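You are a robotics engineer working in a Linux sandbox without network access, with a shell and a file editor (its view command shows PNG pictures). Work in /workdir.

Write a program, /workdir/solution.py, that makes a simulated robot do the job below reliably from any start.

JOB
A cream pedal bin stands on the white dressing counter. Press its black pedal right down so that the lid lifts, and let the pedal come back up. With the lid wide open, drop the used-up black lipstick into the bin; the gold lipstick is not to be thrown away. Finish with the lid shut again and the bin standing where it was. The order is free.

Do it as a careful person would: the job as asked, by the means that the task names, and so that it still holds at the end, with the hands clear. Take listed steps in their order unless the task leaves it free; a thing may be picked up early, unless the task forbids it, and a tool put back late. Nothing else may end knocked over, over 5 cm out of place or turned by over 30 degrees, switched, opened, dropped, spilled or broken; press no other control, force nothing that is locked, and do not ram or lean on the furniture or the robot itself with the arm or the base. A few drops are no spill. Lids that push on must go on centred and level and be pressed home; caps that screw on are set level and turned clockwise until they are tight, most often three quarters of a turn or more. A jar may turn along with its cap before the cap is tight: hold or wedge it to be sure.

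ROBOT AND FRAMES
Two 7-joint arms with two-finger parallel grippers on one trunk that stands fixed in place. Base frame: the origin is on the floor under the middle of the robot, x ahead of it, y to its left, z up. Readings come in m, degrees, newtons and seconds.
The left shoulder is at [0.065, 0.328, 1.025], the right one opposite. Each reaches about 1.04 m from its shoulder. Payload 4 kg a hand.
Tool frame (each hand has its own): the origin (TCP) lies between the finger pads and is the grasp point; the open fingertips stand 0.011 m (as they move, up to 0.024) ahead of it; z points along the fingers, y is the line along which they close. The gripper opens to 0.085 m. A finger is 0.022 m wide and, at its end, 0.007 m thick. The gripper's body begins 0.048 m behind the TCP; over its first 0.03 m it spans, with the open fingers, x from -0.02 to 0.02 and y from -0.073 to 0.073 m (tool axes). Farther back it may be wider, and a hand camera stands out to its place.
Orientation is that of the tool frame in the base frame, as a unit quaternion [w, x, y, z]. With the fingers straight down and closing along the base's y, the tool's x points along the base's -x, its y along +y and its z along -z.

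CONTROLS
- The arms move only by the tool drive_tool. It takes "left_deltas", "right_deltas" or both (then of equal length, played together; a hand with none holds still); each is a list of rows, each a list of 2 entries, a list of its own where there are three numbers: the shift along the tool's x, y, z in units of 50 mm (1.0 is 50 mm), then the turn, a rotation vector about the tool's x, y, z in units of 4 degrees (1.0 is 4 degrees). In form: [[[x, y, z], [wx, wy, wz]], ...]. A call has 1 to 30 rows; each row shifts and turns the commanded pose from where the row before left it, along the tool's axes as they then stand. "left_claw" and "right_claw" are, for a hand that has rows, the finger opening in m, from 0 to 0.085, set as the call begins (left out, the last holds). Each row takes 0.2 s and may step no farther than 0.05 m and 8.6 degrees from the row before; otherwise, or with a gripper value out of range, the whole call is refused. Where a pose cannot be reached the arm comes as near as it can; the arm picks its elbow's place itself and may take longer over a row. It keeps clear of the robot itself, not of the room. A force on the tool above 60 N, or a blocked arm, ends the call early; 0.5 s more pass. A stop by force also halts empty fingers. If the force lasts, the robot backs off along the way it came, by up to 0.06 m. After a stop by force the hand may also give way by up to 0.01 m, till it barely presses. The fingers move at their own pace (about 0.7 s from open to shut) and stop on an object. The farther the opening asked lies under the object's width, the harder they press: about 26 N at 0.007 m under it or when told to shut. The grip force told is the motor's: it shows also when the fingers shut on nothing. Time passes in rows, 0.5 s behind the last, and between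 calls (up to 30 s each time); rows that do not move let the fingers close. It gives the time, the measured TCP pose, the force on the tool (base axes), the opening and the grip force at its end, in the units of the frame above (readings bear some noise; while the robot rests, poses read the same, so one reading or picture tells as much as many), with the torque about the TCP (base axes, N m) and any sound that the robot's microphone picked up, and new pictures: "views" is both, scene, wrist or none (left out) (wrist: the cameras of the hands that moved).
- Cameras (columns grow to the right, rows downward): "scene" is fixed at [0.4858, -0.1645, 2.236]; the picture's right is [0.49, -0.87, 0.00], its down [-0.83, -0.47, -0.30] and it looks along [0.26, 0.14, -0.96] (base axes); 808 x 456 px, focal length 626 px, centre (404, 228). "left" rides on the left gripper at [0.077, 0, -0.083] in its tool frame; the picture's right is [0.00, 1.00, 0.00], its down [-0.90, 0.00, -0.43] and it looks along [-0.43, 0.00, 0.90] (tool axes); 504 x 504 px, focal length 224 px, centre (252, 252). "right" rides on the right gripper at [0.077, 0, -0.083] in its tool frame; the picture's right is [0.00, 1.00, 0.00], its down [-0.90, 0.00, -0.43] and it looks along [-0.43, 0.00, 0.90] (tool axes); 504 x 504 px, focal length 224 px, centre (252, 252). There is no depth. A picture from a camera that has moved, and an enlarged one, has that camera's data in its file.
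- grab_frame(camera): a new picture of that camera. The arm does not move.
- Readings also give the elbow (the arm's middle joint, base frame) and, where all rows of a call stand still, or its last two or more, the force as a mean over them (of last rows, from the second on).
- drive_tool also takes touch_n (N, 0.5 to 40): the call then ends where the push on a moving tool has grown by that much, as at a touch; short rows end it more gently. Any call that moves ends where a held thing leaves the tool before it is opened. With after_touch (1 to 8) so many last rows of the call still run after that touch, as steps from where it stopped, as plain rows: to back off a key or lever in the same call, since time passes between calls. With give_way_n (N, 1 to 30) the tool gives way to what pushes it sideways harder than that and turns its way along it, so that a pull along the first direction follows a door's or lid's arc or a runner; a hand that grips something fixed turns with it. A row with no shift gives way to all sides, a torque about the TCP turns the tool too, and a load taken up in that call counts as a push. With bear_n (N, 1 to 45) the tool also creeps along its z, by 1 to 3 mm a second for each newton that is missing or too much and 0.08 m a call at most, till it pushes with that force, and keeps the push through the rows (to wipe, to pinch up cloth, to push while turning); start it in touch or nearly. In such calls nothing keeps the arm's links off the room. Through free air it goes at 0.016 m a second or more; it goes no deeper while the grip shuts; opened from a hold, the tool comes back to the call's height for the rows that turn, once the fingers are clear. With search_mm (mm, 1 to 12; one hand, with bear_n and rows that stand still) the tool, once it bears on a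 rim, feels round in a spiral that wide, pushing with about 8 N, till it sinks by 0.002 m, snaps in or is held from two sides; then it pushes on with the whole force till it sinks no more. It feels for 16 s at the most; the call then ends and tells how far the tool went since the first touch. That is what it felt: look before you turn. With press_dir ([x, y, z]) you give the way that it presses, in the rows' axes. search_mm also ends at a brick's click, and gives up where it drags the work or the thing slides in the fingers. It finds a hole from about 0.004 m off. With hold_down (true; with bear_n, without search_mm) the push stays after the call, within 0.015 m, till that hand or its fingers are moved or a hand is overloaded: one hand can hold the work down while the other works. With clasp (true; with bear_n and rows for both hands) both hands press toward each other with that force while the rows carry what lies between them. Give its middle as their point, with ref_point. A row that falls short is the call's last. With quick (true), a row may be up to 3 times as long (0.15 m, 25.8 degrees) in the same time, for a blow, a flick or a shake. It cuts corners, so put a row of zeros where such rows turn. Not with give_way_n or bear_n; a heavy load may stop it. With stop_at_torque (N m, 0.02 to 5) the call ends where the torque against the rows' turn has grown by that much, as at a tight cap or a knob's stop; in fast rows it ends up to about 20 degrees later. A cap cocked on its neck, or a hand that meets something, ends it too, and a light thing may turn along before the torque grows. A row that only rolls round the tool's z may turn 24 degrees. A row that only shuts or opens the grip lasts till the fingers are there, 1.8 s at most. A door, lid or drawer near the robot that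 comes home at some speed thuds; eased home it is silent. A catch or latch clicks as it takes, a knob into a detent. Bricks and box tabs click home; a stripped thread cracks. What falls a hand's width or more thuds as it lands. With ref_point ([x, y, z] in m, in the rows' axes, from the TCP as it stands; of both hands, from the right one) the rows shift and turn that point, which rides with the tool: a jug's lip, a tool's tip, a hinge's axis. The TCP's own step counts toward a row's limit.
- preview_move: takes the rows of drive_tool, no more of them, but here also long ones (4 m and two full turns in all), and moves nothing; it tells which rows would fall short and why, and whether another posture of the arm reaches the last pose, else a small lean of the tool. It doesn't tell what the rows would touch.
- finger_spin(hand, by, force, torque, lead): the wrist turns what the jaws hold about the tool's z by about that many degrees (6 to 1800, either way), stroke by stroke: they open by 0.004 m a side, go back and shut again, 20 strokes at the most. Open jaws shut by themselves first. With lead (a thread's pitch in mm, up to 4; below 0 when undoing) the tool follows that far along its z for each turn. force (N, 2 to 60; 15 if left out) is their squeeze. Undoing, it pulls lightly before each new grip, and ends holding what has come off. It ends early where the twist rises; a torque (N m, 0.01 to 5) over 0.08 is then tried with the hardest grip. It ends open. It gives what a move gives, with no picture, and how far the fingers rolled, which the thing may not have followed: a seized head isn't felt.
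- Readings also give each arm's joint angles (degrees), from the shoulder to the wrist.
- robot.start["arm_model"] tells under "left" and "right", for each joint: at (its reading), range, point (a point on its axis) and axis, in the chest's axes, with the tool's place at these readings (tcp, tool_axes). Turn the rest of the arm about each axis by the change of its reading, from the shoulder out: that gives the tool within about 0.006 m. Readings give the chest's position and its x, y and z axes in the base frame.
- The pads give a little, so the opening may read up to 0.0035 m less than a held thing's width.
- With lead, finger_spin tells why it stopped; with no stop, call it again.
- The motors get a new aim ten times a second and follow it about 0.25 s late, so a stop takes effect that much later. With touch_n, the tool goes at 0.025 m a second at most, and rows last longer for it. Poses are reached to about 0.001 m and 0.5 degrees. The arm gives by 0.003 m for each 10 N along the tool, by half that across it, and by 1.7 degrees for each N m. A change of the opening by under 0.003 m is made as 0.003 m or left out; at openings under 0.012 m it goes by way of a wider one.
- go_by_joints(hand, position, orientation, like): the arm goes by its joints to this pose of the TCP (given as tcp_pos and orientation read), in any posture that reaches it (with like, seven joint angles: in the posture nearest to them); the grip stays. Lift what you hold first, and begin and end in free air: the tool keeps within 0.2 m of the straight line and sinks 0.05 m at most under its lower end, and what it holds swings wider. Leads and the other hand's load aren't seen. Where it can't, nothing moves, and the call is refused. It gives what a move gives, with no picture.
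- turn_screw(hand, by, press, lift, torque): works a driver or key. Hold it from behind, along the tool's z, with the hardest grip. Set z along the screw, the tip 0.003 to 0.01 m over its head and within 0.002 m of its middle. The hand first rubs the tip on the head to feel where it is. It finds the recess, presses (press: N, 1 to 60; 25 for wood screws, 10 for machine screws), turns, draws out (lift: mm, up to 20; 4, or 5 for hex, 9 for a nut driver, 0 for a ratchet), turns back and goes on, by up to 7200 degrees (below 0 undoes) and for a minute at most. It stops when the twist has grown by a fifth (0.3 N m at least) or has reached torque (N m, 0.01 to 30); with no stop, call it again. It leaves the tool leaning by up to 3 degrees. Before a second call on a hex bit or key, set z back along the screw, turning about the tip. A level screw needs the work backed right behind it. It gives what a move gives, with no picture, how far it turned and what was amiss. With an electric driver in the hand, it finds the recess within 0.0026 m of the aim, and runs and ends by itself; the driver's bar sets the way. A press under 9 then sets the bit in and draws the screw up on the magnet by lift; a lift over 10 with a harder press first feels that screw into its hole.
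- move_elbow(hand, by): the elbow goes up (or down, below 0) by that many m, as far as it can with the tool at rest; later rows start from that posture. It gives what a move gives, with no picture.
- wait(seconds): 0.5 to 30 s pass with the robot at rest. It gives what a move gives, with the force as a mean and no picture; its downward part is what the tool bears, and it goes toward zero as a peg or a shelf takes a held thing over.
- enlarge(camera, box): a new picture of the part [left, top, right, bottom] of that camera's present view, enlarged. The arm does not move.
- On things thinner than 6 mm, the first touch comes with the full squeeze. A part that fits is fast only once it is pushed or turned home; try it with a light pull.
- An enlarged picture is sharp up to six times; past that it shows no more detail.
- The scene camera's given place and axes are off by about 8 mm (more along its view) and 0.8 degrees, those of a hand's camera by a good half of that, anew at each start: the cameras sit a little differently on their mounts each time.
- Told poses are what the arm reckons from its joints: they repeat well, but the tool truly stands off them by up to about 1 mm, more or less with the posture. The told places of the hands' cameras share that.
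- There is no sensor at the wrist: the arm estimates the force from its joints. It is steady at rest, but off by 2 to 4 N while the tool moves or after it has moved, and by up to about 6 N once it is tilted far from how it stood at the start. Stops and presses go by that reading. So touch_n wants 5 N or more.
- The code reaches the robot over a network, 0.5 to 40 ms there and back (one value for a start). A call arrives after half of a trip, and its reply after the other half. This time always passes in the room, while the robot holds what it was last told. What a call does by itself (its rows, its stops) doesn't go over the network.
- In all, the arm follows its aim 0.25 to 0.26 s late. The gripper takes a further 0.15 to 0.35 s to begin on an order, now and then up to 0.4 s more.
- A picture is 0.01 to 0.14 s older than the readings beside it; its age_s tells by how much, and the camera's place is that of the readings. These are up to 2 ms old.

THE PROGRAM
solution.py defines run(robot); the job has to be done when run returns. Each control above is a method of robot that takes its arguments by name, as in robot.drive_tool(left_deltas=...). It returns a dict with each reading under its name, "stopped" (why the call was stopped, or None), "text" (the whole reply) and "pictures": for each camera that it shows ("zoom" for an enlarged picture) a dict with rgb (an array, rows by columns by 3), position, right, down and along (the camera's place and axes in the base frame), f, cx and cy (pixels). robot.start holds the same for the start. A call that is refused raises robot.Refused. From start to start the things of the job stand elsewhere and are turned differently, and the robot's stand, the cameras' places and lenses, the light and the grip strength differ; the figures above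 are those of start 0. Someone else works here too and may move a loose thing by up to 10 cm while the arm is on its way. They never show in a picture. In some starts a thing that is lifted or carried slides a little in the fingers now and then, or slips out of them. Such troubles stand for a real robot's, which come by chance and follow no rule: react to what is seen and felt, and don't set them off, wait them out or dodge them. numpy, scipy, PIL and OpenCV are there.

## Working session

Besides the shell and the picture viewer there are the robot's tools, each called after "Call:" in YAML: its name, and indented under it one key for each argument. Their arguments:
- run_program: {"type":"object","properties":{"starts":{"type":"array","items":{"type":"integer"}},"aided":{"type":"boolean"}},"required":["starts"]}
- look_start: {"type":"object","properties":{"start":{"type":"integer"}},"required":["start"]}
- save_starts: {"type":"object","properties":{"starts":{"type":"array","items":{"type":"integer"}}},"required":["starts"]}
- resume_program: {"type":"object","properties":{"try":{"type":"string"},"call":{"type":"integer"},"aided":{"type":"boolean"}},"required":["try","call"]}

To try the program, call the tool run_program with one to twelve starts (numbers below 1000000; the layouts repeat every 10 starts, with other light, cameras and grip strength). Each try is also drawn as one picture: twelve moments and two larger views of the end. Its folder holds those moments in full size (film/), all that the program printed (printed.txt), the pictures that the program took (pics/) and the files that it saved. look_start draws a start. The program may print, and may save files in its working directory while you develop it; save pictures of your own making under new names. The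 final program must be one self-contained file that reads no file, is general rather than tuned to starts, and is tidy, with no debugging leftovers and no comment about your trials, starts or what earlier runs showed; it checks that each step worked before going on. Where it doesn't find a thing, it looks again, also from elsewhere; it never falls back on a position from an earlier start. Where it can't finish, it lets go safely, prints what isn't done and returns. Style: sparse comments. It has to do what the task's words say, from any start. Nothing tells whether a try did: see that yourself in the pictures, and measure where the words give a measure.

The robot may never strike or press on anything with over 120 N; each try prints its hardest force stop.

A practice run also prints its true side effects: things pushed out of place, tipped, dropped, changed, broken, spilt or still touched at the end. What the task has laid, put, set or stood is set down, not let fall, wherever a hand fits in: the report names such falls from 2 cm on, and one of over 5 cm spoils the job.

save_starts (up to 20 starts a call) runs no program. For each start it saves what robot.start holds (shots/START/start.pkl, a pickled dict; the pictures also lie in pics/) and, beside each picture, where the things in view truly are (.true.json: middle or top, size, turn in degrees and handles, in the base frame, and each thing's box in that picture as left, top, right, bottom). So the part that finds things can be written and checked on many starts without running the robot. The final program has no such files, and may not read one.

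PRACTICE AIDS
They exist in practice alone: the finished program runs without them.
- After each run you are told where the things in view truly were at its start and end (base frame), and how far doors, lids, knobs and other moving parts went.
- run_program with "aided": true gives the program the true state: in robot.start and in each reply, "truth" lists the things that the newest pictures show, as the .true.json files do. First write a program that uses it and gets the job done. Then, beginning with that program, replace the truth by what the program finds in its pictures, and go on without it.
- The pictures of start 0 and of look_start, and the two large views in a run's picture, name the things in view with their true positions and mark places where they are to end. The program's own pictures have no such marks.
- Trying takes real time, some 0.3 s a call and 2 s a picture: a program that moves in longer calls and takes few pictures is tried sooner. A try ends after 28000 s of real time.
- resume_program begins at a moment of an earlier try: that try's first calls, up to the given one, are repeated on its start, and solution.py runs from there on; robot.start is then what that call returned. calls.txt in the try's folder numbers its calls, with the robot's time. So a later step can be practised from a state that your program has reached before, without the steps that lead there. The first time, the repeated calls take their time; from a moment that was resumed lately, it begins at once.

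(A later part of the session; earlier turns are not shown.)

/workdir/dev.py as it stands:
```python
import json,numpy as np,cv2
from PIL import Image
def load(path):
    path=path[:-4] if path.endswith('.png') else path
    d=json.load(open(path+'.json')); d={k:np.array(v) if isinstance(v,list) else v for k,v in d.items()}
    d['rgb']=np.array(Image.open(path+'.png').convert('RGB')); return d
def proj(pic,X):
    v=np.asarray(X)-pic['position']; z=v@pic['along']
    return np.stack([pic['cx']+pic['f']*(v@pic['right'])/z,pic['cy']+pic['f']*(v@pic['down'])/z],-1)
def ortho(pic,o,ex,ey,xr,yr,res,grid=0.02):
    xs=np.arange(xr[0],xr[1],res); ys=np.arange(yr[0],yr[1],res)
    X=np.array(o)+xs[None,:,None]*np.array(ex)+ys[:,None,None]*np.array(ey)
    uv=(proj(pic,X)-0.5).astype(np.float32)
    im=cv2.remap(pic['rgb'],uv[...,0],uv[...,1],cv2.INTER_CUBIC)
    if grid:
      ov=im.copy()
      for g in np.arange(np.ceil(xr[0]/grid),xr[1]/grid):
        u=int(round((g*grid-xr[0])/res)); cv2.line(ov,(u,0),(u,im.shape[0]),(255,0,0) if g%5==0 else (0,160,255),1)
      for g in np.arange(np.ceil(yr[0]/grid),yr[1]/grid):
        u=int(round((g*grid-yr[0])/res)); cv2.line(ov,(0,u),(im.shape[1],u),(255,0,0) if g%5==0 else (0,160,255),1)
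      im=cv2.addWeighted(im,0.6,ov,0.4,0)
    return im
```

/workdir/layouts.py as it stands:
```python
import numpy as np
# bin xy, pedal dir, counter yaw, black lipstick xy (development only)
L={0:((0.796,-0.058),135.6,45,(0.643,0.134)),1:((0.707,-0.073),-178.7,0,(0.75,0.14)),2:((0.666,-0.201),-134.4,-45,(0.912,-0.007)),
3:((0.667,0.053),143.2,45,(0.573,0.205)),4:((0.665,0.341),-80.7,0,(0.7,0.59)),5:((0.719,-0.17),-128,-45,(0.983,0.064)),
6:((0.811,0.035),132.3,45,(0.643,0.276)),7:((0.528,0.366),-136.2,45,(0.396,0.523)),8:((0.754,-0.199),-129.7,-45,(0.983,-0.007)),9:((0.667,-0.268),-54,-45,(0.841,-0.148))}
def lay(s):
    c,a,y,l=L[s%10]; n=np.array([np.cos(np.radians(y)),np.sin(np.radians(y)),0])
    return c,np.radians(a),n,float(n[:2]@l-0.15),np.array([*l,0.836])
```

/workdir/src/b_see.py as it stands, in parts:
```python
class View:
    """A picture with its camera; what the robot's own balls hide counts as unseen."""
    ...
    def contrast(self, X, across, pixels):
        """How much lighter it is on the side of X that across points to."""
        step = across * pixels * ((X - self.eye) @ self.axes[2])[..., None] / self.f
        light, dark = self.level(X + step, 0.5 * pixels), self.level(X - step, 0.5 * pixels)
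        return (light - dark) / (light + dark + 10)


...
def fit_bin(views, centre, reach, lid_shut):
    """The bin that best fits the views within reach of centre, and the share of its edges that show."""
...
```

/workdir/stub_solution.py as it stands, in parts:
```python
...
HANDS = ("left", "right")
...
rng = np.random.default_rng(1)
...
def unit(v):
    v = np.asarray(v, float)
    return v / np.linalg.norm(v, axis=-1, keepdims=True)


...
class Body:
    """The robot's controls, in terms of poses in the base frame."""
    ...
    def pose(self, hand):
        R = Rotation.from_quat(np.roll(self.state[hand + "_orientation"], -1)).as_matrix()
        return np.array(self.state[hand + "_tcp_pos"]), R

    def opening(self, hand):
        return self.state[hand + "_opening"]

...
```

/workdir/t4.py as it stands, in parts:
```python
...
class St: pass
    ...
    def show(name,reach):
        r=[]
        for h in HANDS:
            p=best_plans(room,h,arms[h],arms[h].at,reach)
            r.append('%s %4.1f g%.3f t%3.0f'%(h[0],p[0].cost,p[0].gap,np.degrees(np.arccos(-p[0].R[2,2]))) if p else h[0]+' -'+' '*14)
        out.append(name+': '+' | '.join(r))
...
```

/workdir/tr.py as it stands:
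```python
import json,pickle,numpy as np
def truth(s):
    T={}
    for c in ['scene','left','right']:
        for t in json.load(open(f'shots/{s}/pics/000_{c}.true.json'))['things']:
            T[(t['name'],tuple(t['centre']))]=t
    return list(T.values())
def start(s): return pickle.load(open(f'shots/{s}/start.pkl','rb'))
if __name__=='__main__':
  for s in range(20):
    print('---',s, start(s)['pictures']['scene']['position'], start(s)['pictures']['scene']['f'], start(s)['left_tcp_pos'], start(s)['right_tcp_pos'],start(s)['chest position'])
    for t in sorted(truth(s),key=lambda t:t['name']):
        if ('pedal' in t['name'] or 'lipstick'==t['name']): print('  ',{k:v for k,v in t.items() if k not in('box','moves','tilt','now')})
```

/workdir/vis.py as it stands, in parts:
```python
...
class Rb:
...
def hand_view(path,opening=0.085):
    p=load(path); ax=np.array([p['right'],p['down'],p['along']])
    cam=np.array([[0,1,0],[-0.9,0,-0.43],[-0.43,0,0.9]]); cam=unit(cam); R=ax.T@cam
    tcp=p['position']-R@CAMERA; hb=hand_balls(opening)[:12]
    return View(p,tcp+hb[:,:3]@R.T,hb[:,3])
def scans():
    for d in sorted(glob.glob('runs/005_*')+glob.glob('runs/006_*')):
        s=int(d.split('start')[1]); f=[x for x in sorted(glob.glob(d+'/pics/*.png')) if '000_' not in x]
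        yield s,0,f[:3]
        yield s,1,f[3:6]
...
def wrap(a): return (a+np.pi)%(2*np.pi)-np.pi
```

View /workdir/pics/m1.png

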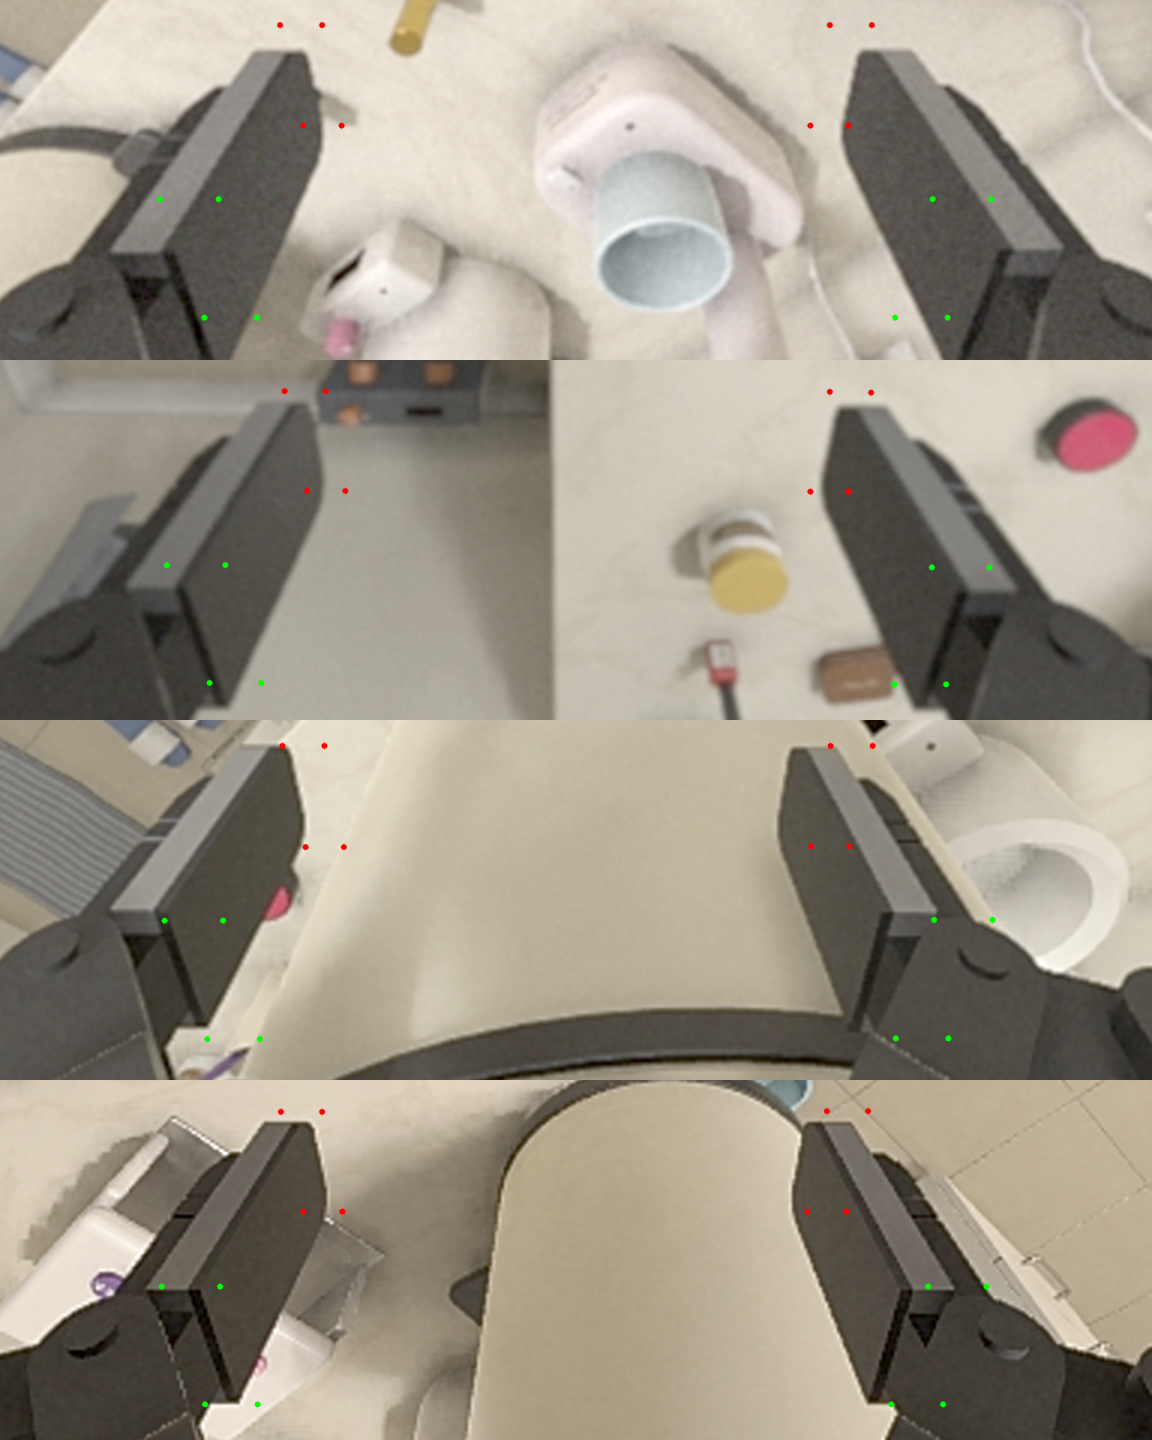

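```bash
cd /workdir && cat >> src/b_see.py <<'E'


ZT=0.009
def mount_error(view, p, R, opening):
    """How far the hand's camera sits off its told place, in the tool frame, as its open pads show."""
    w, rows = opening / 2, []
    for way in (-1, 1):
        rows += [[(0.011, way * (w + y), ZT), (0, 1, 0), (0, 0, 1)] for y in (0.001, 0.003, 0.005)]
        rows += [[(x, way * w, ZT), (1, 0, 0), (0, -way, 0)] for x in np.linspace(-0.006, 0.008, 4)]
        rows += [[(-0.011, way * w, z), (0, 0, 1), (0, -way, 0)] for z in np.linspace(-0.02, 0.004, 6)]
        rows += [[(0.011, way * (w + 0.007), z), (0, 0, 1), (0, way, 0)] for z in (0.003, 0.005, 0.007)]
    X, tangent, light = np.moveaxis(np.array(rows) @ R.T, 1, 0)
    across = silhouette_normals(X + p, tangent, light, view.eye)
    error = np.zeros(3)
    for spread, pixels in ((0.004, 4), (0.002, 2), (0.0007, 1.2), (0.0003, 1.2)):
        errors = error + rng.normal(0, spread, (1500, 3))
        scores = np.minimum(view.contrast(X + p - errors[:, None] @ R.T, across, pixels), 0.3).mean(1)
        error = errors[np.argmax(scores)]
    return error, scores.max()


def silhouette_normals(X, tangent, light, eye):
    across = unit(np.cross(tangent, eye - X))
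    return across * np.sign(np.sum(across * light, -1, keepdims=True))
E
cat > t13.py <<'E'
exec(open('vis.py').read())
E=[]
for s in range(40):
  for h in HANDS:
    d=start(s); b=Body(Rb(d)); p,R=b.pose(h); v=View(d['pictures'][h],[],[])
    e,q=mount_error(v,p,R,b.opening(h)); E.append([*(e*1000),q])
E=np.array(E); print(E.mean(0),E.std(0),E.min(0),E.max(0)); print(np.sort(E[:,3])[:10])
m=E[:,:3].mean(0)/1000
for s,k,f in scans():
    c,a,n,e,l=lay(s); d=start(s); h='left' if 'left' in f[0] else 'right'; b=Body(Rb(d)); p,R=b.pose(h)
    err,q=mount_error(View(d['pictures'][h],[],[]),p,R,b.opening(h)); err-=m
    o=''
    for use in (0,1):
        vs=[]
        for x in f:
            v=hand_view(x); cam=unit(np.array([[0,1,0],[-0.9,0,-0.43],[-0.43,0,0.9]])); v.eye=v.eye+use*(v.axes.T@cam)@err; vs.append(v)
        b,q=fit_bin(vs,np.array(c)+0.015,0.045,True)
        o+=' | err mm %s yaw %.1f q %.2f'%(((b.pose[:2]-c)*1000).round(1),np.degrees(wrap(b.pose[2]-a)),q)
    print(s,k,(err*1000).round(1),o,flush=True)
E
python t13.py
```

```text
[0.015 0.465 0.021 0.238] [3.494 3.033 5.138 0.03 ] [ -8.079  -7.554 -10.806   0.167] [ 8.264  6.57  14.221  0.294]
[0.167 0.172 0.173 0.18  0.184 0.185 0.193 0.193 0.196 0.197]
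4 0 [-2.1 -2.5  1.2]  | err mm [-0.3  4.3] yaw 2.1 q 0.78 | err mm [-2.4  1. ] yaw 0.8 q 0.82
4 1 [-2.1 -2.5  1.1]  | err mm [3.2 2. ] yaw -148.4 q 0.55 | err mm [1.  0.5] yaw -151.2 q 0.53
0 0 [-3.5 -1.6  8.8]  | err mm [-3.3 -5.3] yaw -1.0 q 0.62 | err mm [ 1.2 -3.1] yaw 0.2 q 0.69
0 1 [-3.4 -1.6  8.7]  | err mm [-1.5 -7. ] yaw -0.3 q 0.62 | err mm [ 1.5 -2.7] yaw 0.4 q 0.73
1 0 [ 1.4  0.3 -0.1]  | err mm [-1.1 -0.6] yaw -0.2 q 0.73 | err mm [-1.6 -2. ] yaw -0.3 q 0.74
1 1 [-2.7  5.5  3. ]  | err mm [-7.6  1.8] yaw -1.1 q 0.83 | err mm [-1.6 -1. ] yaw -1.3 q 0.83
2 0 [-4.2 -1.2  8.3]  | err mm [-4.8  7.6] yaw 1.0 q 0.49 | err mm [-0.9  1.9] yaw -0.1 q 0.68
2 1 [0.3 3.4 2.5]  | err mm [-2.1  2.2] yaw -154.7 q 0.53 | err mm [-3.7  2.6] yaw -154.9 q 0.53
3 0 [-0.5 -1.  -1.7]  | err mm [0.2 3. ] yaw 0.9 q 0.71 | err mm [1.2 2.2] yaw 0.9 q 0.73
3 1 [-0.8 -1.  -1.3]  | err mm [1.  2.5] yaw 0.5 q 0.69 | err mm [1.  1.1] yaw 0.1 q 0.72
5 0 [-3.6 -0.3  8.8]  | err mm [-1.3  4.2] yaw 1.4 q 0.61 | err mm [0.6 0.4] yaw -0.4 q 0.75
5 1 [ 2.3 -8.1  8.6]  | err mm [-8.8  7.7] yaw -150.1 q 0.28 | err mm [0.6 1.4] yaw -150.2 q 0.28
6 0 [ 1.6  0.1 -2.4]  | err mm [ 0.4 -2.5] yaw -0.6 q 0.71 | err mm [-1.3 -2.6] yaw -1.0 q 0.71
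6 1 [ 1.6  0.1 -2.4]  | err mm [-1.3 -1.8] yaw -0.7 q 0.70 | err mm [-2.3 -2.4] yaw -0.8 q 0.71
7 0 [-1.   6.1 -1.3]  | err mm [-1.3 -7.8] yaw -0.5 q 0.74 | err mm [ 0.7 -1.1] yaw -0.5 q 0.73
7 1 [-1.1  6.1 -1.3]  | err mm [ 4.1 -6.3] yaw -1.3 q 0.83 | err mm [ 0.8 -0.9] yaw -1.5 q 0.82
8 0 [ 0.9 -2.8 -9. ]  | err mm [3.3 3.5] yaw -0.0 q 0.59 | err mm [-1.1  2.3] yaw 1.2 q 0.71
8 1 [ 1.9 -5.5 -7.3]  | err mm [1.9 0.7] yaw -151.2 q 0.63 | err mm [ 2.7 -1.5] yaw -151.0 q 0.62
9 0 [ 1.6  2.4 -2. ]  | err mm [-4.9  0.9] yaw 0.5 q 0.80 | err mm [-1.7  1.2] yaw 0.3 q 0.81
9 1 [ 2.  -4.8 -0.6]  | err mm [-3.2  2.3] yaw 174.7 q 0.54 | err mm [-0.1 -0.7] yaw 175.1 q 0.58
```

```bash
cd /workdir && ls && wc -l src/* && cat src/a_geo.py
```

```text
base.py
dev.py
exp.py
exp_press.py
kin.py
layouts.py
lib.py
mont.py
o1
o2
pics
runs
shots
solution.py
src
start0
stub_solution.py
t10.py
t11.py
t12.py
t13.py
t2.py
t3.py
t4.py
t5.py
t6.py
t7.py
t8.py
t9.py
tr.py
vis.py
  182 src/a_geo.py
  156 src/b_see.py
   11 src/b_stub.py
  233 src/c_plan.py
   72 src/d_body.py
    9 src/dev_log.py
  158 src/e_job.py
  821 total
"""Open the pedal bin by its pedal, drop the black lipstick in and shut the lid again."""
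import cv2
import numpy as np
from scipy import ndimage
from scipy.optimize import minimize
from scipy.spatial import cKDTree
from scipy.spatial.transform import Rotation

HANDS = ("left", "right")
UP = np.array([0.0, 0.0, 1.0])

# Sizes of the furniture and the things (m, degrees).
TOP, DEPTH = 0.80, 0.60
CUPBOARD_FRONT, CUPBOARD_BOTTOM = 0.43, 1.18
BIN_R, RIM, DOME = 0.125, 1.149, 0.033
PEDAL_TOP, PEDAL_MID, PEDAL_TRAVEL = 0.844, 0.152, 0.027
LID_LIFTED, LID_WIDE = 67.0, 94.0
STICK_R, STICK_LEN = 0.0105, 0.072

TIP = 0.012  # the ball that stands for the shut fingertips lies this far ahead of the TCP
CAMERA = np.array([0.077, 0.0, -0.083])
PADS, FINGERS = 4, 10  # so many of the hand's first balls are its pads, and its whole fingers
DROP_OPENING = 0.045

rng = np.random.default_rng(1)


class Setback(Exception):
    """A step did not work out; it may be tried again."""


def unit(v):
    v = np.asarray(v, float)
    return v / np.linalg.norm(v, axis=-1, keepdims=True)


def heading(angle):
    return np.stack([np.cos(angle), np.sin(angle), np.zeros_like(angle)], -1)


def leaning(azimuth, tilt):
    """Direction that leans from straight down by tilt, toward azimuth."""
    return heading(azimuth) * np.sin(tilt)[..., None] - UP * np.cos(tilt)[..., None]


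def outside(*excess):
    """Signed distance to a box-like solid, from the excess along each of its axes."""
    excess = np.broadcast_arrays(*excess)
    return np.sqrt(sum(np.maximum(e, 0) ** 2 for e in excess)) + np.minimum(np.maximum.reduce(excess), 0)


def line(a, b, steps):
    """Points after a, up to b; the steps run along the last axis but one."""
    s = np.linspace(0, 1, steps + 1)[1:, None]
    return a[..., None, :] * (1 - s) + b[..., None, :] * s


def hand_balls(opening, loaded=False):
    """Rows of x, y, z, radius in the tool frame that cover the gripper and the wrist."""
    w, k = opening / 2, opening / 0.085
    tip = TIP - 0.013 * k * k
    near, far = np.array([w + 0.019, -0.028 - 0.013 * k]), np.array([0.049 + 0.013 * k, -0.062 - 0.022 * k])
    balls = [(0, s * (w + 0.004), z, 0.0125) for z in (tip, tip - 0.02) for s in (-1, 1)]
    balls += [(0, s * y, z, 0.019) for y, z in (near, (near + far) / 2, far) for s in (-1, 1)]
    balls += [(0, s * 0.018, -0.075, 0.028) for s in (-1, 1)]
    balls += [(0.066, y, -0.149, 0.024) for y in (-0.028, 0, 0.028)]
    balls += [(0.08, 0, -0.096, 0.024), (0.052, 0, -0.11, 0.016), (-0.04, 0, -0.1, 0.026)]
    balls += [(0, 0, z, 0.042) for z in (-0.12, -0.16, -0.2, -0.24)]
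    return np.array(balls + [(0, 0, -0.275, 0.052), (0, 0, -0.31, 0.062)] + [(0, 0, 0, 0.045)] * loaded)


class Arm:
    def __init__(self, model, chest, axes):
        self.at = np.radians(model["at"])
        self.low, self.high = np.radians(model["range"]).T
        self.points = np.array(model["point"]) @ axes + chest
        self.axes = unit(np.array(model["axis"]) @ axes)
        self.tcp = np.array(model["tcp"]) @ axes + chest
        self.frame = Rotation.from_matrix((np.array(model["tool_axes"]) @ axes).T).as_matrix()
        self.shoulder = self.points[1]
        self.cross = np.cross(np.eye(3), self.axes[:, None, :])
        self.cross2 = self.cross @ self.cross

    def forward(self, q):
        """Tool places and frames, joint points and joint axes for rows of joint angles."""
        turn = (q - self.at)[:, :, None, None]
        R, shift = np.tile(np.eye(3), (len(q), 1, 1)), np.zeros((len(q), 3))
        points, axes = np.zeros((2, len(q), 7, 3))
        for i in range(7):
            points[:, i], axes[:, i] = R @ self.points[i] + shift, R @ self.axes[i]
            R = R @ (np.eye(3) + np.sin(turn[:, i]) * self.cross[i] + (1 - np.cos(turn[:, i])) * self.cross2[i])
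            shift = points[:, i] - R @ self.points[i]
        return R @ self.tcp + shift, R @ self.frame, points, axes

    def inverse(self, p, R, q, rounds):
        """Joint angles near q that reach the poses, and what is left of the error."""
        for _ in range(rounds):
            p0, R0, points, axes = self.forward(q)
            twist = Rotation.from_matrix(R @ R0.transpose(0, 2, 1)).as_rotvec()
            error = np.hstack([p - p0, 0.3 * twist])
            Jt = np.concatenate([np.cross(axes, p0[:, None] - points), 0.3 * axes], 2)
            step = (Jt @ np.linalg.solve(Jt.transpose(0, 2, 1) @ Jt + 1e-4 * np.eye(6), error[..., None]))[..., 0]
            step /= np.maximum(1, np.abs(step).max(1, keepdims=True) / 0.5)
            q = np.clip(q + step, self.low + 0.1, self.high - 0.1)
        return q, np.linalg.norm(error, axis=1)

    def balls(self, q, hand):
        """Centres and radii of the hand's balls, followed by those of forearm and upper arm."""
        p, R, points, _ = self.forward(q)
        centres = [p[:, None] + hand[:, :3] @ R.transpose(0, 2, 1),
                   line(points[:, 5], points[:, 3], 5), line(points[:, 3], points[:, 1], 5)]
        radii = [0.052, 0.046, 0.05, 0.062, 0.075, 0.062, 0.055, 0.055, 0.062, 0.075]
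        return np.concatenate(centres, 1), np.concatenate([hand[:, 3], radii])


class Bin:
    def __init__(self, x, y, yaw):
        self.pose = np.array([x, y, yaw])
        self.centre = np.array([x, y, 0.0])
        self.front = heading(yaw)
        self.side = np.cross(UP, self.front)
        self.axes = np.array([self.front, self.side, UP])
        self.pedal = self.point(PEDAL_MID, 0, PEDAL_TOP)

    def point(self, front, side, z):
        return self.centre + np.stack(np.broadcast_arrays(front, side, z), -1) @ self.axes

    def lid_point(self, angle, along, side, above):
        """Point of the lid, measured from its hinge and from its underside."""
        c, s = np.cos(np.radians(angle)), np.sin(np.radians(angle))
        return self.point(along * c - above * s - BIN_R, side, RIM + along * s + above * c)

    def local(self, X):
        return np.moveaxis((X - self.centre) @ self.axes.T, -1, 0)

    def body_distance(self, X):
        a, b, z = self.local(X)
        radius = np.hypot(a, b)
        wall = outside(np.abs(radius - BIN_R + 0.005) - 0.005, z - RIM)
        return np.minimum(wall, outside(radius - BIN_R, z - RIM + 0.15))

    def pedal_distance(self, X):
        a, b, z = self.local(X)
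        return outside(np.abs(a - PEDAL_MID) - 0.025, np.abs(b) - 0.046, z - PEDAL_TOP)

    def lid_distance(self, X, angle):
        a, b, z = self.local(X)
        c, s = np.cos(np.radians(angle)), np.sin(np.radians(angle))
        along, above = (a + BIN_R) * c + (z - RIM) * s, (z - RIM) * c - (a + BIN_R) * s
        radius = np.hypot(along - BIN_R, b)
        dome = DOME * np.sqrt(1 - 0.9 * np.minimum(radius / BIN_R, 1) ** 2)
        tab = outside(np.abs(along - 0.25) - 0.018, np.abs(b) - 0.037, np.abs(above) - 0.004)
        return np.minimum(tab, outside(radius - BIN_R, np.maximum(above - dome, -above)))


class Room:
    """What the arms have to keep clear of."""

    def __init__(self, pedal_bin, inward, edge):
        self.bin, self.inward, self.edge = pedal_bin, inward, edge
        self.lid = 0.0
        self.clutter = None

    def over(self, X):
        """How far behind the counter's front edge."""
        return X @ self.inward - self.edge

    def gap(self, C, r, lids, low=False, pedal=True):
        """Least gap of the balls; unless low, all the space that things on the counter could fill is avoided."""
        over, z = self.over(C), C[..., 2]
        gaps = [self.bin.lid_distance(C, angle) for angle in lids]
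        gaps += [self.bin.body_distance(C), DEPTH - over, outside(CUPBOARD_FRONT - over, CUPBOARD_BOTTOM - z),
                 np.hypot(C[..., 0] + 0.02, C[..., 1]) - 0.06, outside(C[..., 0] - 0.2, z - 0.76)]
        if not low:
            return (np.minimum.reduce(gaps + [outside(-over, z - 0.93 - 0.45 * np.maximum(over, 0))]) - r).min(-1)
        if pedal:
            gaps.append(self.bin.pedal_distance(C))
        if self.clutter is not None:
            gaps.append(np.minimum(self.clutter.query(C, distance_upper_bound=0.13)[0], 0.13))
        # The counter's height is known well, so it needs less of a margin.
        counter = 2 * (outside(-over, z - TOP) - r) + 0.005
        return np.minimum(np.minimum.reduce(gaps) - r, counter).min(-1)
```

```bash
cd /workdir && cat src/c_plan.py
```

```text
class Paths:
    """Candidates for one action: straight tool paths that begin high over the counter.

    points is candidates x steps x 3, lids holds the lid angles to avoid at each step,
    and from step touch on the first so many working balls may touch.
    """

    def __init__(self, points, R, balls, lids, bias, touch=np.inf, working=PADS, low=False):
        self.points, self.R, self.balls, self.lids, self.bias = points, R, balls, lids, bias
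        self.touch, self.working, self.low = touch, working, low

    def gap(self, room, step, C, r):
        skip = self.working if step >= self.touch else 0
        return room.gap(C[:, skip:], r[skip:], self.lids[step], self.low and step > 0, pedal=step < self.touch)


class Plan:
    def __init__(self, hand, points, R, q, balls, cost, gap):
        self.hand, self.points, self.R, self.q, self.balls, self.cost, self.gap = hand, points, R, q, balls, cost, gap


def tightness(gaps):
    """Cost of the gaps along a path (steps x candidates)."""
    cost = 8 * np.maximum(0, 1 - gaps / 0.05) ** 2
    return 0.7 * cost.max(0) + 0.3 * cost.mean(0)


def robot_gap(arm, C, r, other):
    """Gap to the arm's own shoulder and foot, and to the other arm's balls."""
    own = np.array([arm.shoulder - UP * z for z in (0, 0.1, 0.2)])
    gap = (np.linalg.norm(C[:, :-8, None] - own, axis=-1) - r[:-8, None] - 0.08).min((1, 2))
    if other is not None:
        D, s = other
        squared = np.sum(C * C, -1)[..., None] + np.sum(D * D, -1) - 2 * C @ D.T
        gap = np.minimum(gap, (np.sqrt(np.maximum(squared, 0)) - r[:, None] - s - 0.02).min((1, 2)))
    return gap


def hand_costs(room, arm, paths):
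    """First rating of the candidates, by the hand alone and the stretch of the arm."""
    stretch = np.linalg.norm(paths.points - 0.31 * paths.R[:, None, :, 2] - arm.shoulder, axis=-1)
    far = stretch.max(1)
    cost = paths.bias + 25 * np.maximum(0, far - 0.68) + 300 * np.maximum(0, far - 0.72)
    cost += 60 * np.maximum(0, 0.33 - stretch.min(1))
    index = np.argsort(np.maximum(far, 0.72), kind="stable")[:1200]
    offsets = paths.balls[:, :3] @ paths.R[index].transpose(0, 2, 1)
    gaps = np.array([paths.gap(room, k, paths.points[index, k, None] + offsets, paths.balls[:, 3])
                     for k in range(len(paths.lids))])
    rated = np.full(len(cost), np.inf)
    rated[index] = cost[index] + tightness(gaps)
    return rated


def arm_costs(room, arm, paths, q, now, other):
    """Follows each candidate with the whole arm from the posture nearest to q."""
    track, gaps, miss = [], [], 0
    for k in range(len(paths.lids)):
        q, error = arm.inverse(paths.points[:, k], paths.R, q, 4 if k else 18)
        C, r = arm.balls(q, paths.balls)
        gaps.append(np.minimum(paths.gap(room, k, C, r), robot_gap(arm, C, r, other)))
        track.append(q)
        miss = np.maximum(miss, error)
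    track, gaps = np.stack(track, 1), np.array(gaps)
    slack = np.minimum(track - arm.low, arm.high - track)
    jerk = np.abs(np.diff(track, axis=1)).max((1, 2), initial=0)
    cost = (paths.bias + tightness(gaps) + 12 * np.maximum(0, 0.3 - slack.min((1, 2)))
            + 4 * np.maximum(0, 0.65 - slack[..., 3].min(1)) + 10 * np.maximum(0, jerk - 0.3)
            + 0.35 * np.linalg.norm(track[:, 0] - now, axis=1))
    workable = (miss < 0.002) & (gaps.min(0) > 0.006) & (gaps[0] > 0.015)
    return cost + 100 * ~workable + 500 * miss, track, gaps.min(0)


def best_plans(room, hand, arm, now, action, other=None):
    """Searches an action's parameters and the arm's posture; gives the workable plans, best first.

    The action is a function of azimuth, roll and further parameters, with the ranges of those.
    """
    build, ranges = action
    low, high = np.array([(0, 2 * np.pi)] * 2 + ranges, float).T

    def vary(u, spread):
        u = u + rng.normal(0, spread, u.shape) * (high - low) * np.r_[0.5, 1, np.full(len(ranges), 2)]
        u[:, 2:] = np.clip(u[:, 2:], low[2:], high[2:])
        return u

    u = rng.uniform(low, high, (12000, len(low)))
    for spread in (0.08, 0.05, None):
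        u = u[np.argsort(hand_costs(room, arm, build(*u.T)) + rng.uniform(0, 1.5, len(u)))[:120]]
        if spread:
            u = np.vstack([u, vary(np.repeat(u, 8, 0), spread)])
    u = np.repeat(u, 7, 0)
    q = now + rng.normal(size=(len(u), 7)) * rng.uniform(0.1, 1.5, (len(u), 1))
    for spread in (0.05, 0.03, None):
        paths = build(*u.T)
        cost, track, gap = arm_costs(room, arm, paths, np.clip(q, arm.low + 0.3, arm.high - 0.3), now, other)
        best = np.argsort(cost)[:40]
        if spread:
            u = np.vstack([u[best], vary(np.repeat(u[best], 7, 0), spread)])
            q = np.vstack([track[best, 0], np.repeat(track[best, 0], 7, 0) + rng.normal(0, 0.2, (280, 7))])
    return [Plan(hand, paths.points[i], paths.R[i], track[i], paths.balls, cost[i], gap[i])
            for i in best if cost[i] < 100]


def joint_path(arm, start, goal, gap):
    """Corners of a short, free path in joint space, or None; gap tells the room for rows of angles."""
    ends = np.array([start, goal])
    end_gaps = gap(ends)

    def free(q):
        away = np.abs(q[:, None] - ends).max(-1)
        return gap(q) > np.minimum(0.04, (end_gaps - 0.004 + 0.06 * away).min(1))

    def clear(a, b):
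        return free(line(a, b, 2 + int(np.abs(a - b).max() / 0.04))).all()

    def sweep(a, b):
        return np.linalg.norm((a - b) * [1.5, 1.5, 1.2, 1.2, 0.8, 0.8, 0.3], axis=-1)

    if clear(start, goal):
        return [start, goal]
    for spread in (0.25, 0.45, 0.7, 1.0):
        vias = start + (goal - start) * rng.uniform(0, 1, (500, 1)) + rng.normal(0, spread, (500, 7))
        vias = np.clip(vias, arm.low + 0.25, arm.high - 0.25)
        vias = vias[free(vias)]
        vias = vias[np.argsort(sweep(start, vias) + sweep(vias, goal))[:120]]
        firsts, lasts = [], []
        for via in vias:
            first, last = clear(start, via), clear(via, goal)
            if first and last:
                return [start, via, goal]
            if first or last:
                (firsts if first else lasts).append(via)
        for a in firsts[:12]:
            for b in lasts[:12]:
                if clear(a, b):
                    return [start, a, b, goal]
    return None


def tool_frame(azimuth, tilt, roll):
    """The fingers lean from straight down toward azimuth; at roll 0 the camera is on the upper side."""
    z, x = leaning(azimuth, tilt), leaning(azimuth, tilt + np.pi / 2)
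    x = x * np.cos(roll)[:, None] + np.cross(z, x) * np.sin(roll)[:, None]
    return np.stack([x, np.cross(z, x), z], -1)


def approach(hover, entry, steps):
    return np.concatenate([hover[:, None], line(hover, entry, steps)], 1)


def pressing(room):
    def build(azimuth, roll, tilt, side, dx, dy, rise):
        R = tool_frame(azimuth, tilt, roll)
        touch = room.bin.point(PEDAL_MID + 0.005, side, PEDAL_TOP + 0.014) - TIP * R[:, :, 2]
        entry = touch + UP * 0.06
        points = np.concatenate([approach(entry + np.stack([dx, dy, rise], -1), entry, 6),
                                 line(entry, touch - UP * PEDAL_TRAVEL, 3)], 1)
        lids = [(0.0,)] * 9 + [(0.0, 20.0, 45.0, LID_LIFTED)]
        return Paths(points, R, hand_balls(0), lids, 15 * np.abs(side) + 0.8 * tilt ** 2, touch=6, low=True)
    return build, [(0, 1.2), (-0.02, 0.02), (-0.15, 0.15), (-0.15, 0.15), (0.1, 0.3)]


def pushing_lid(room, start, end):
    """The shut fingers come in beside the lid and follow its arc, so as to leave it at the end angle."""
    way, balls = np.sign(end - start), hand_balls(0)
    face = -0.013 if way > 0 else 0.035
    angles = np.linspace(start, end, 4)
    ahead = [(LID_WIDE + 10,) if way > 0 else np.linspace(a - 15, 0, 4) for a in angles]

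    def build(azimuth, roll, tilt, around, inset, stand_off, short, dx, dy, dz):
        R = tool_frame(azimuth, tilt, roll)
        along, side = BIN_R + (BIN_R - inset) * np.cos(around), (BIN_R - inset) * np.sin(around)
        entry = room.bin.lid_point(start, along, side, face - way * stand_off)
        hover = entry - unit(R[:, :, 2] + np.stack([dx, dy, dz], -1)) * 0.09
        stroke = np.stack([room.bin.lid_point(a, along, side, face - way * short) for a in angles], 1)
        points = np.concatenate([approach(hover, entry, 3), stroke], 1) - TIP * R[:, None, :, 2]
        fingers = points[:, -1, None] + balls[:FINGERS, :3] @ R.transpose(0, 2, 1)
        contact = (room.bin.lid_distance(fingers, end) - balls[:FINGERS, 3]).min(1)
        bias = (8 * (0.23 - along) + 60 * np.maximum(0, 0.035 - inset) + 40 * short
                + 600 * np.maximum(0, (np.abs(contact) if way > 0 else contact) - 0.002))
        return Paths(points, R, balls, [(start,)] * 4 + ahead, bias, touch=4, working=FINGERS)
    return build, [(0, 2.2), (-1.8, 1.8), (0.018, 0.045), (0.02, 0.06), (0, 0.02)] + [(-0.55, 0.55)] * 3


def grasping(room, stick, opening):
    def build(azimuth, roll, tilt, higher, dx, dy, rise):
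        skew = np.abs(np.sin(azimuth - stick.yaw)) * stick.lying
        R = tool_frame(azimuth, tilt, np.pi * np.round(roll / np.pi))
        target = stick.centre * (1, 1, 0) + UP * (TOP + 0.04 + higher[:, None])
        if stick.lying:
            target -= R[:, :, 2] * 0.014
            target[:, 2] = TOP + 0.003 + 0.024 * np.cos(tilt) + 0.011 * np.sin(tilt)
        entry = target + unit(0.4 * UP - R[:, :, 2]) * 0.1
        points = np.concatenate([approach(entry + np.stack([dx, dy, rise], -1), entry, 6), line(entry, target, 3)], 1)
        bias = 0.9 * tilt + 40 * higher + 15 * skew ** 2 + 100 * (skew > 0.55) + 50 * (0.07 - opening)
        return Paths(points, R, hand_balls(opening), [(room.lid,)] * 10, bias, low=True)
    return build, [(0, 1.4), (0, 0.022), (-0.15, 0.15), (-0.15, 0.15), (0.06, 0.3)]


def dropping(room):
    def build(azimuth, roll, tilt, front, side, height):
        target = room.bin.point(front, side, RIM + height)
        hover = target + UP * np.maximum(0.01, 0.1 - height)[:, None]
        R = tool_frame(azimuth, tilt, roll)
        bias = 14 * height + 300 * (front ** 2 + side ** 2) + 100 * (np.hypot(front, side) > 0.075)
        bias += 30 * np.maximum(0, np.abs(R[:, 2, 1]) - 0.2)  # no finger under the lipstick
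        return Paths(approach(hover, target, 2), R, hand_balls(DROP_OPENING, True), [(LID_WIDE,)] * 3, bias)
    return build, [(0, 1.7), (-0.06, 0.07), (-0.07, 0.07), (-0.02, 0.25)]


def looking(room, target, distance):
    """Three viewpoints side by side from which the target is not hidden by the bin."""
    def build(azimuth, roll, tilt, away):
        R = tool_frame(azimuth, tilt, roll)
        eye = target - unit(R[:, :, 2] - 0.1 * R[:, :, 0]) * away[:, None]
        corners = np.array([(-0.02, -0.035, 0), (0.04, 0, 0), (-0.02, 0.035, 0)]) - CAMERA
        rays = line(target, eye, 10)
        sight = np.minimum(room.bin.body_distance(rays), room.bin.lid_distance(rays, room.lid))
        hidden = np.maximum(0, 0.015 + 0.008 * np.arange(10) - sight).max(1)
        bias = 2 * tilt ** 2 + 3 * np.abs(away / distance - 1) + 200 * hidden
        return Paths(eye[:, None] + corners @ R.transpose(0, 2, 1), R, hand_balls(0.085), [(room.lid,)] * 3, bias)
    return build, [(0, 1.1), (0.8 * distance, 1.8 * distance)]


def resting(room, arm):
    def build(azimuth, roll, tilt, x, y, z):
        points = arm.shoulder + np.stack([x, y * np.sign(arm.shoulder[1]), z], -1)
        near = np.linalg.norm((points - room.bin.centre)[:, :2], axis=1)
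        bias = 20 * np.maximum(0, 0.5 - near) + 6 * np.maximum(0, room.over(points) + 0.05)
        return Paths(points[:, None], tool_frame(azimuth, tilt, roll), hand_balls(0.085), [(room.lid,)], bias)
    return build, [(0, 1.2), (0.05, 0.35), (-0.05, 0.3), (0.1, 0.4)]
```

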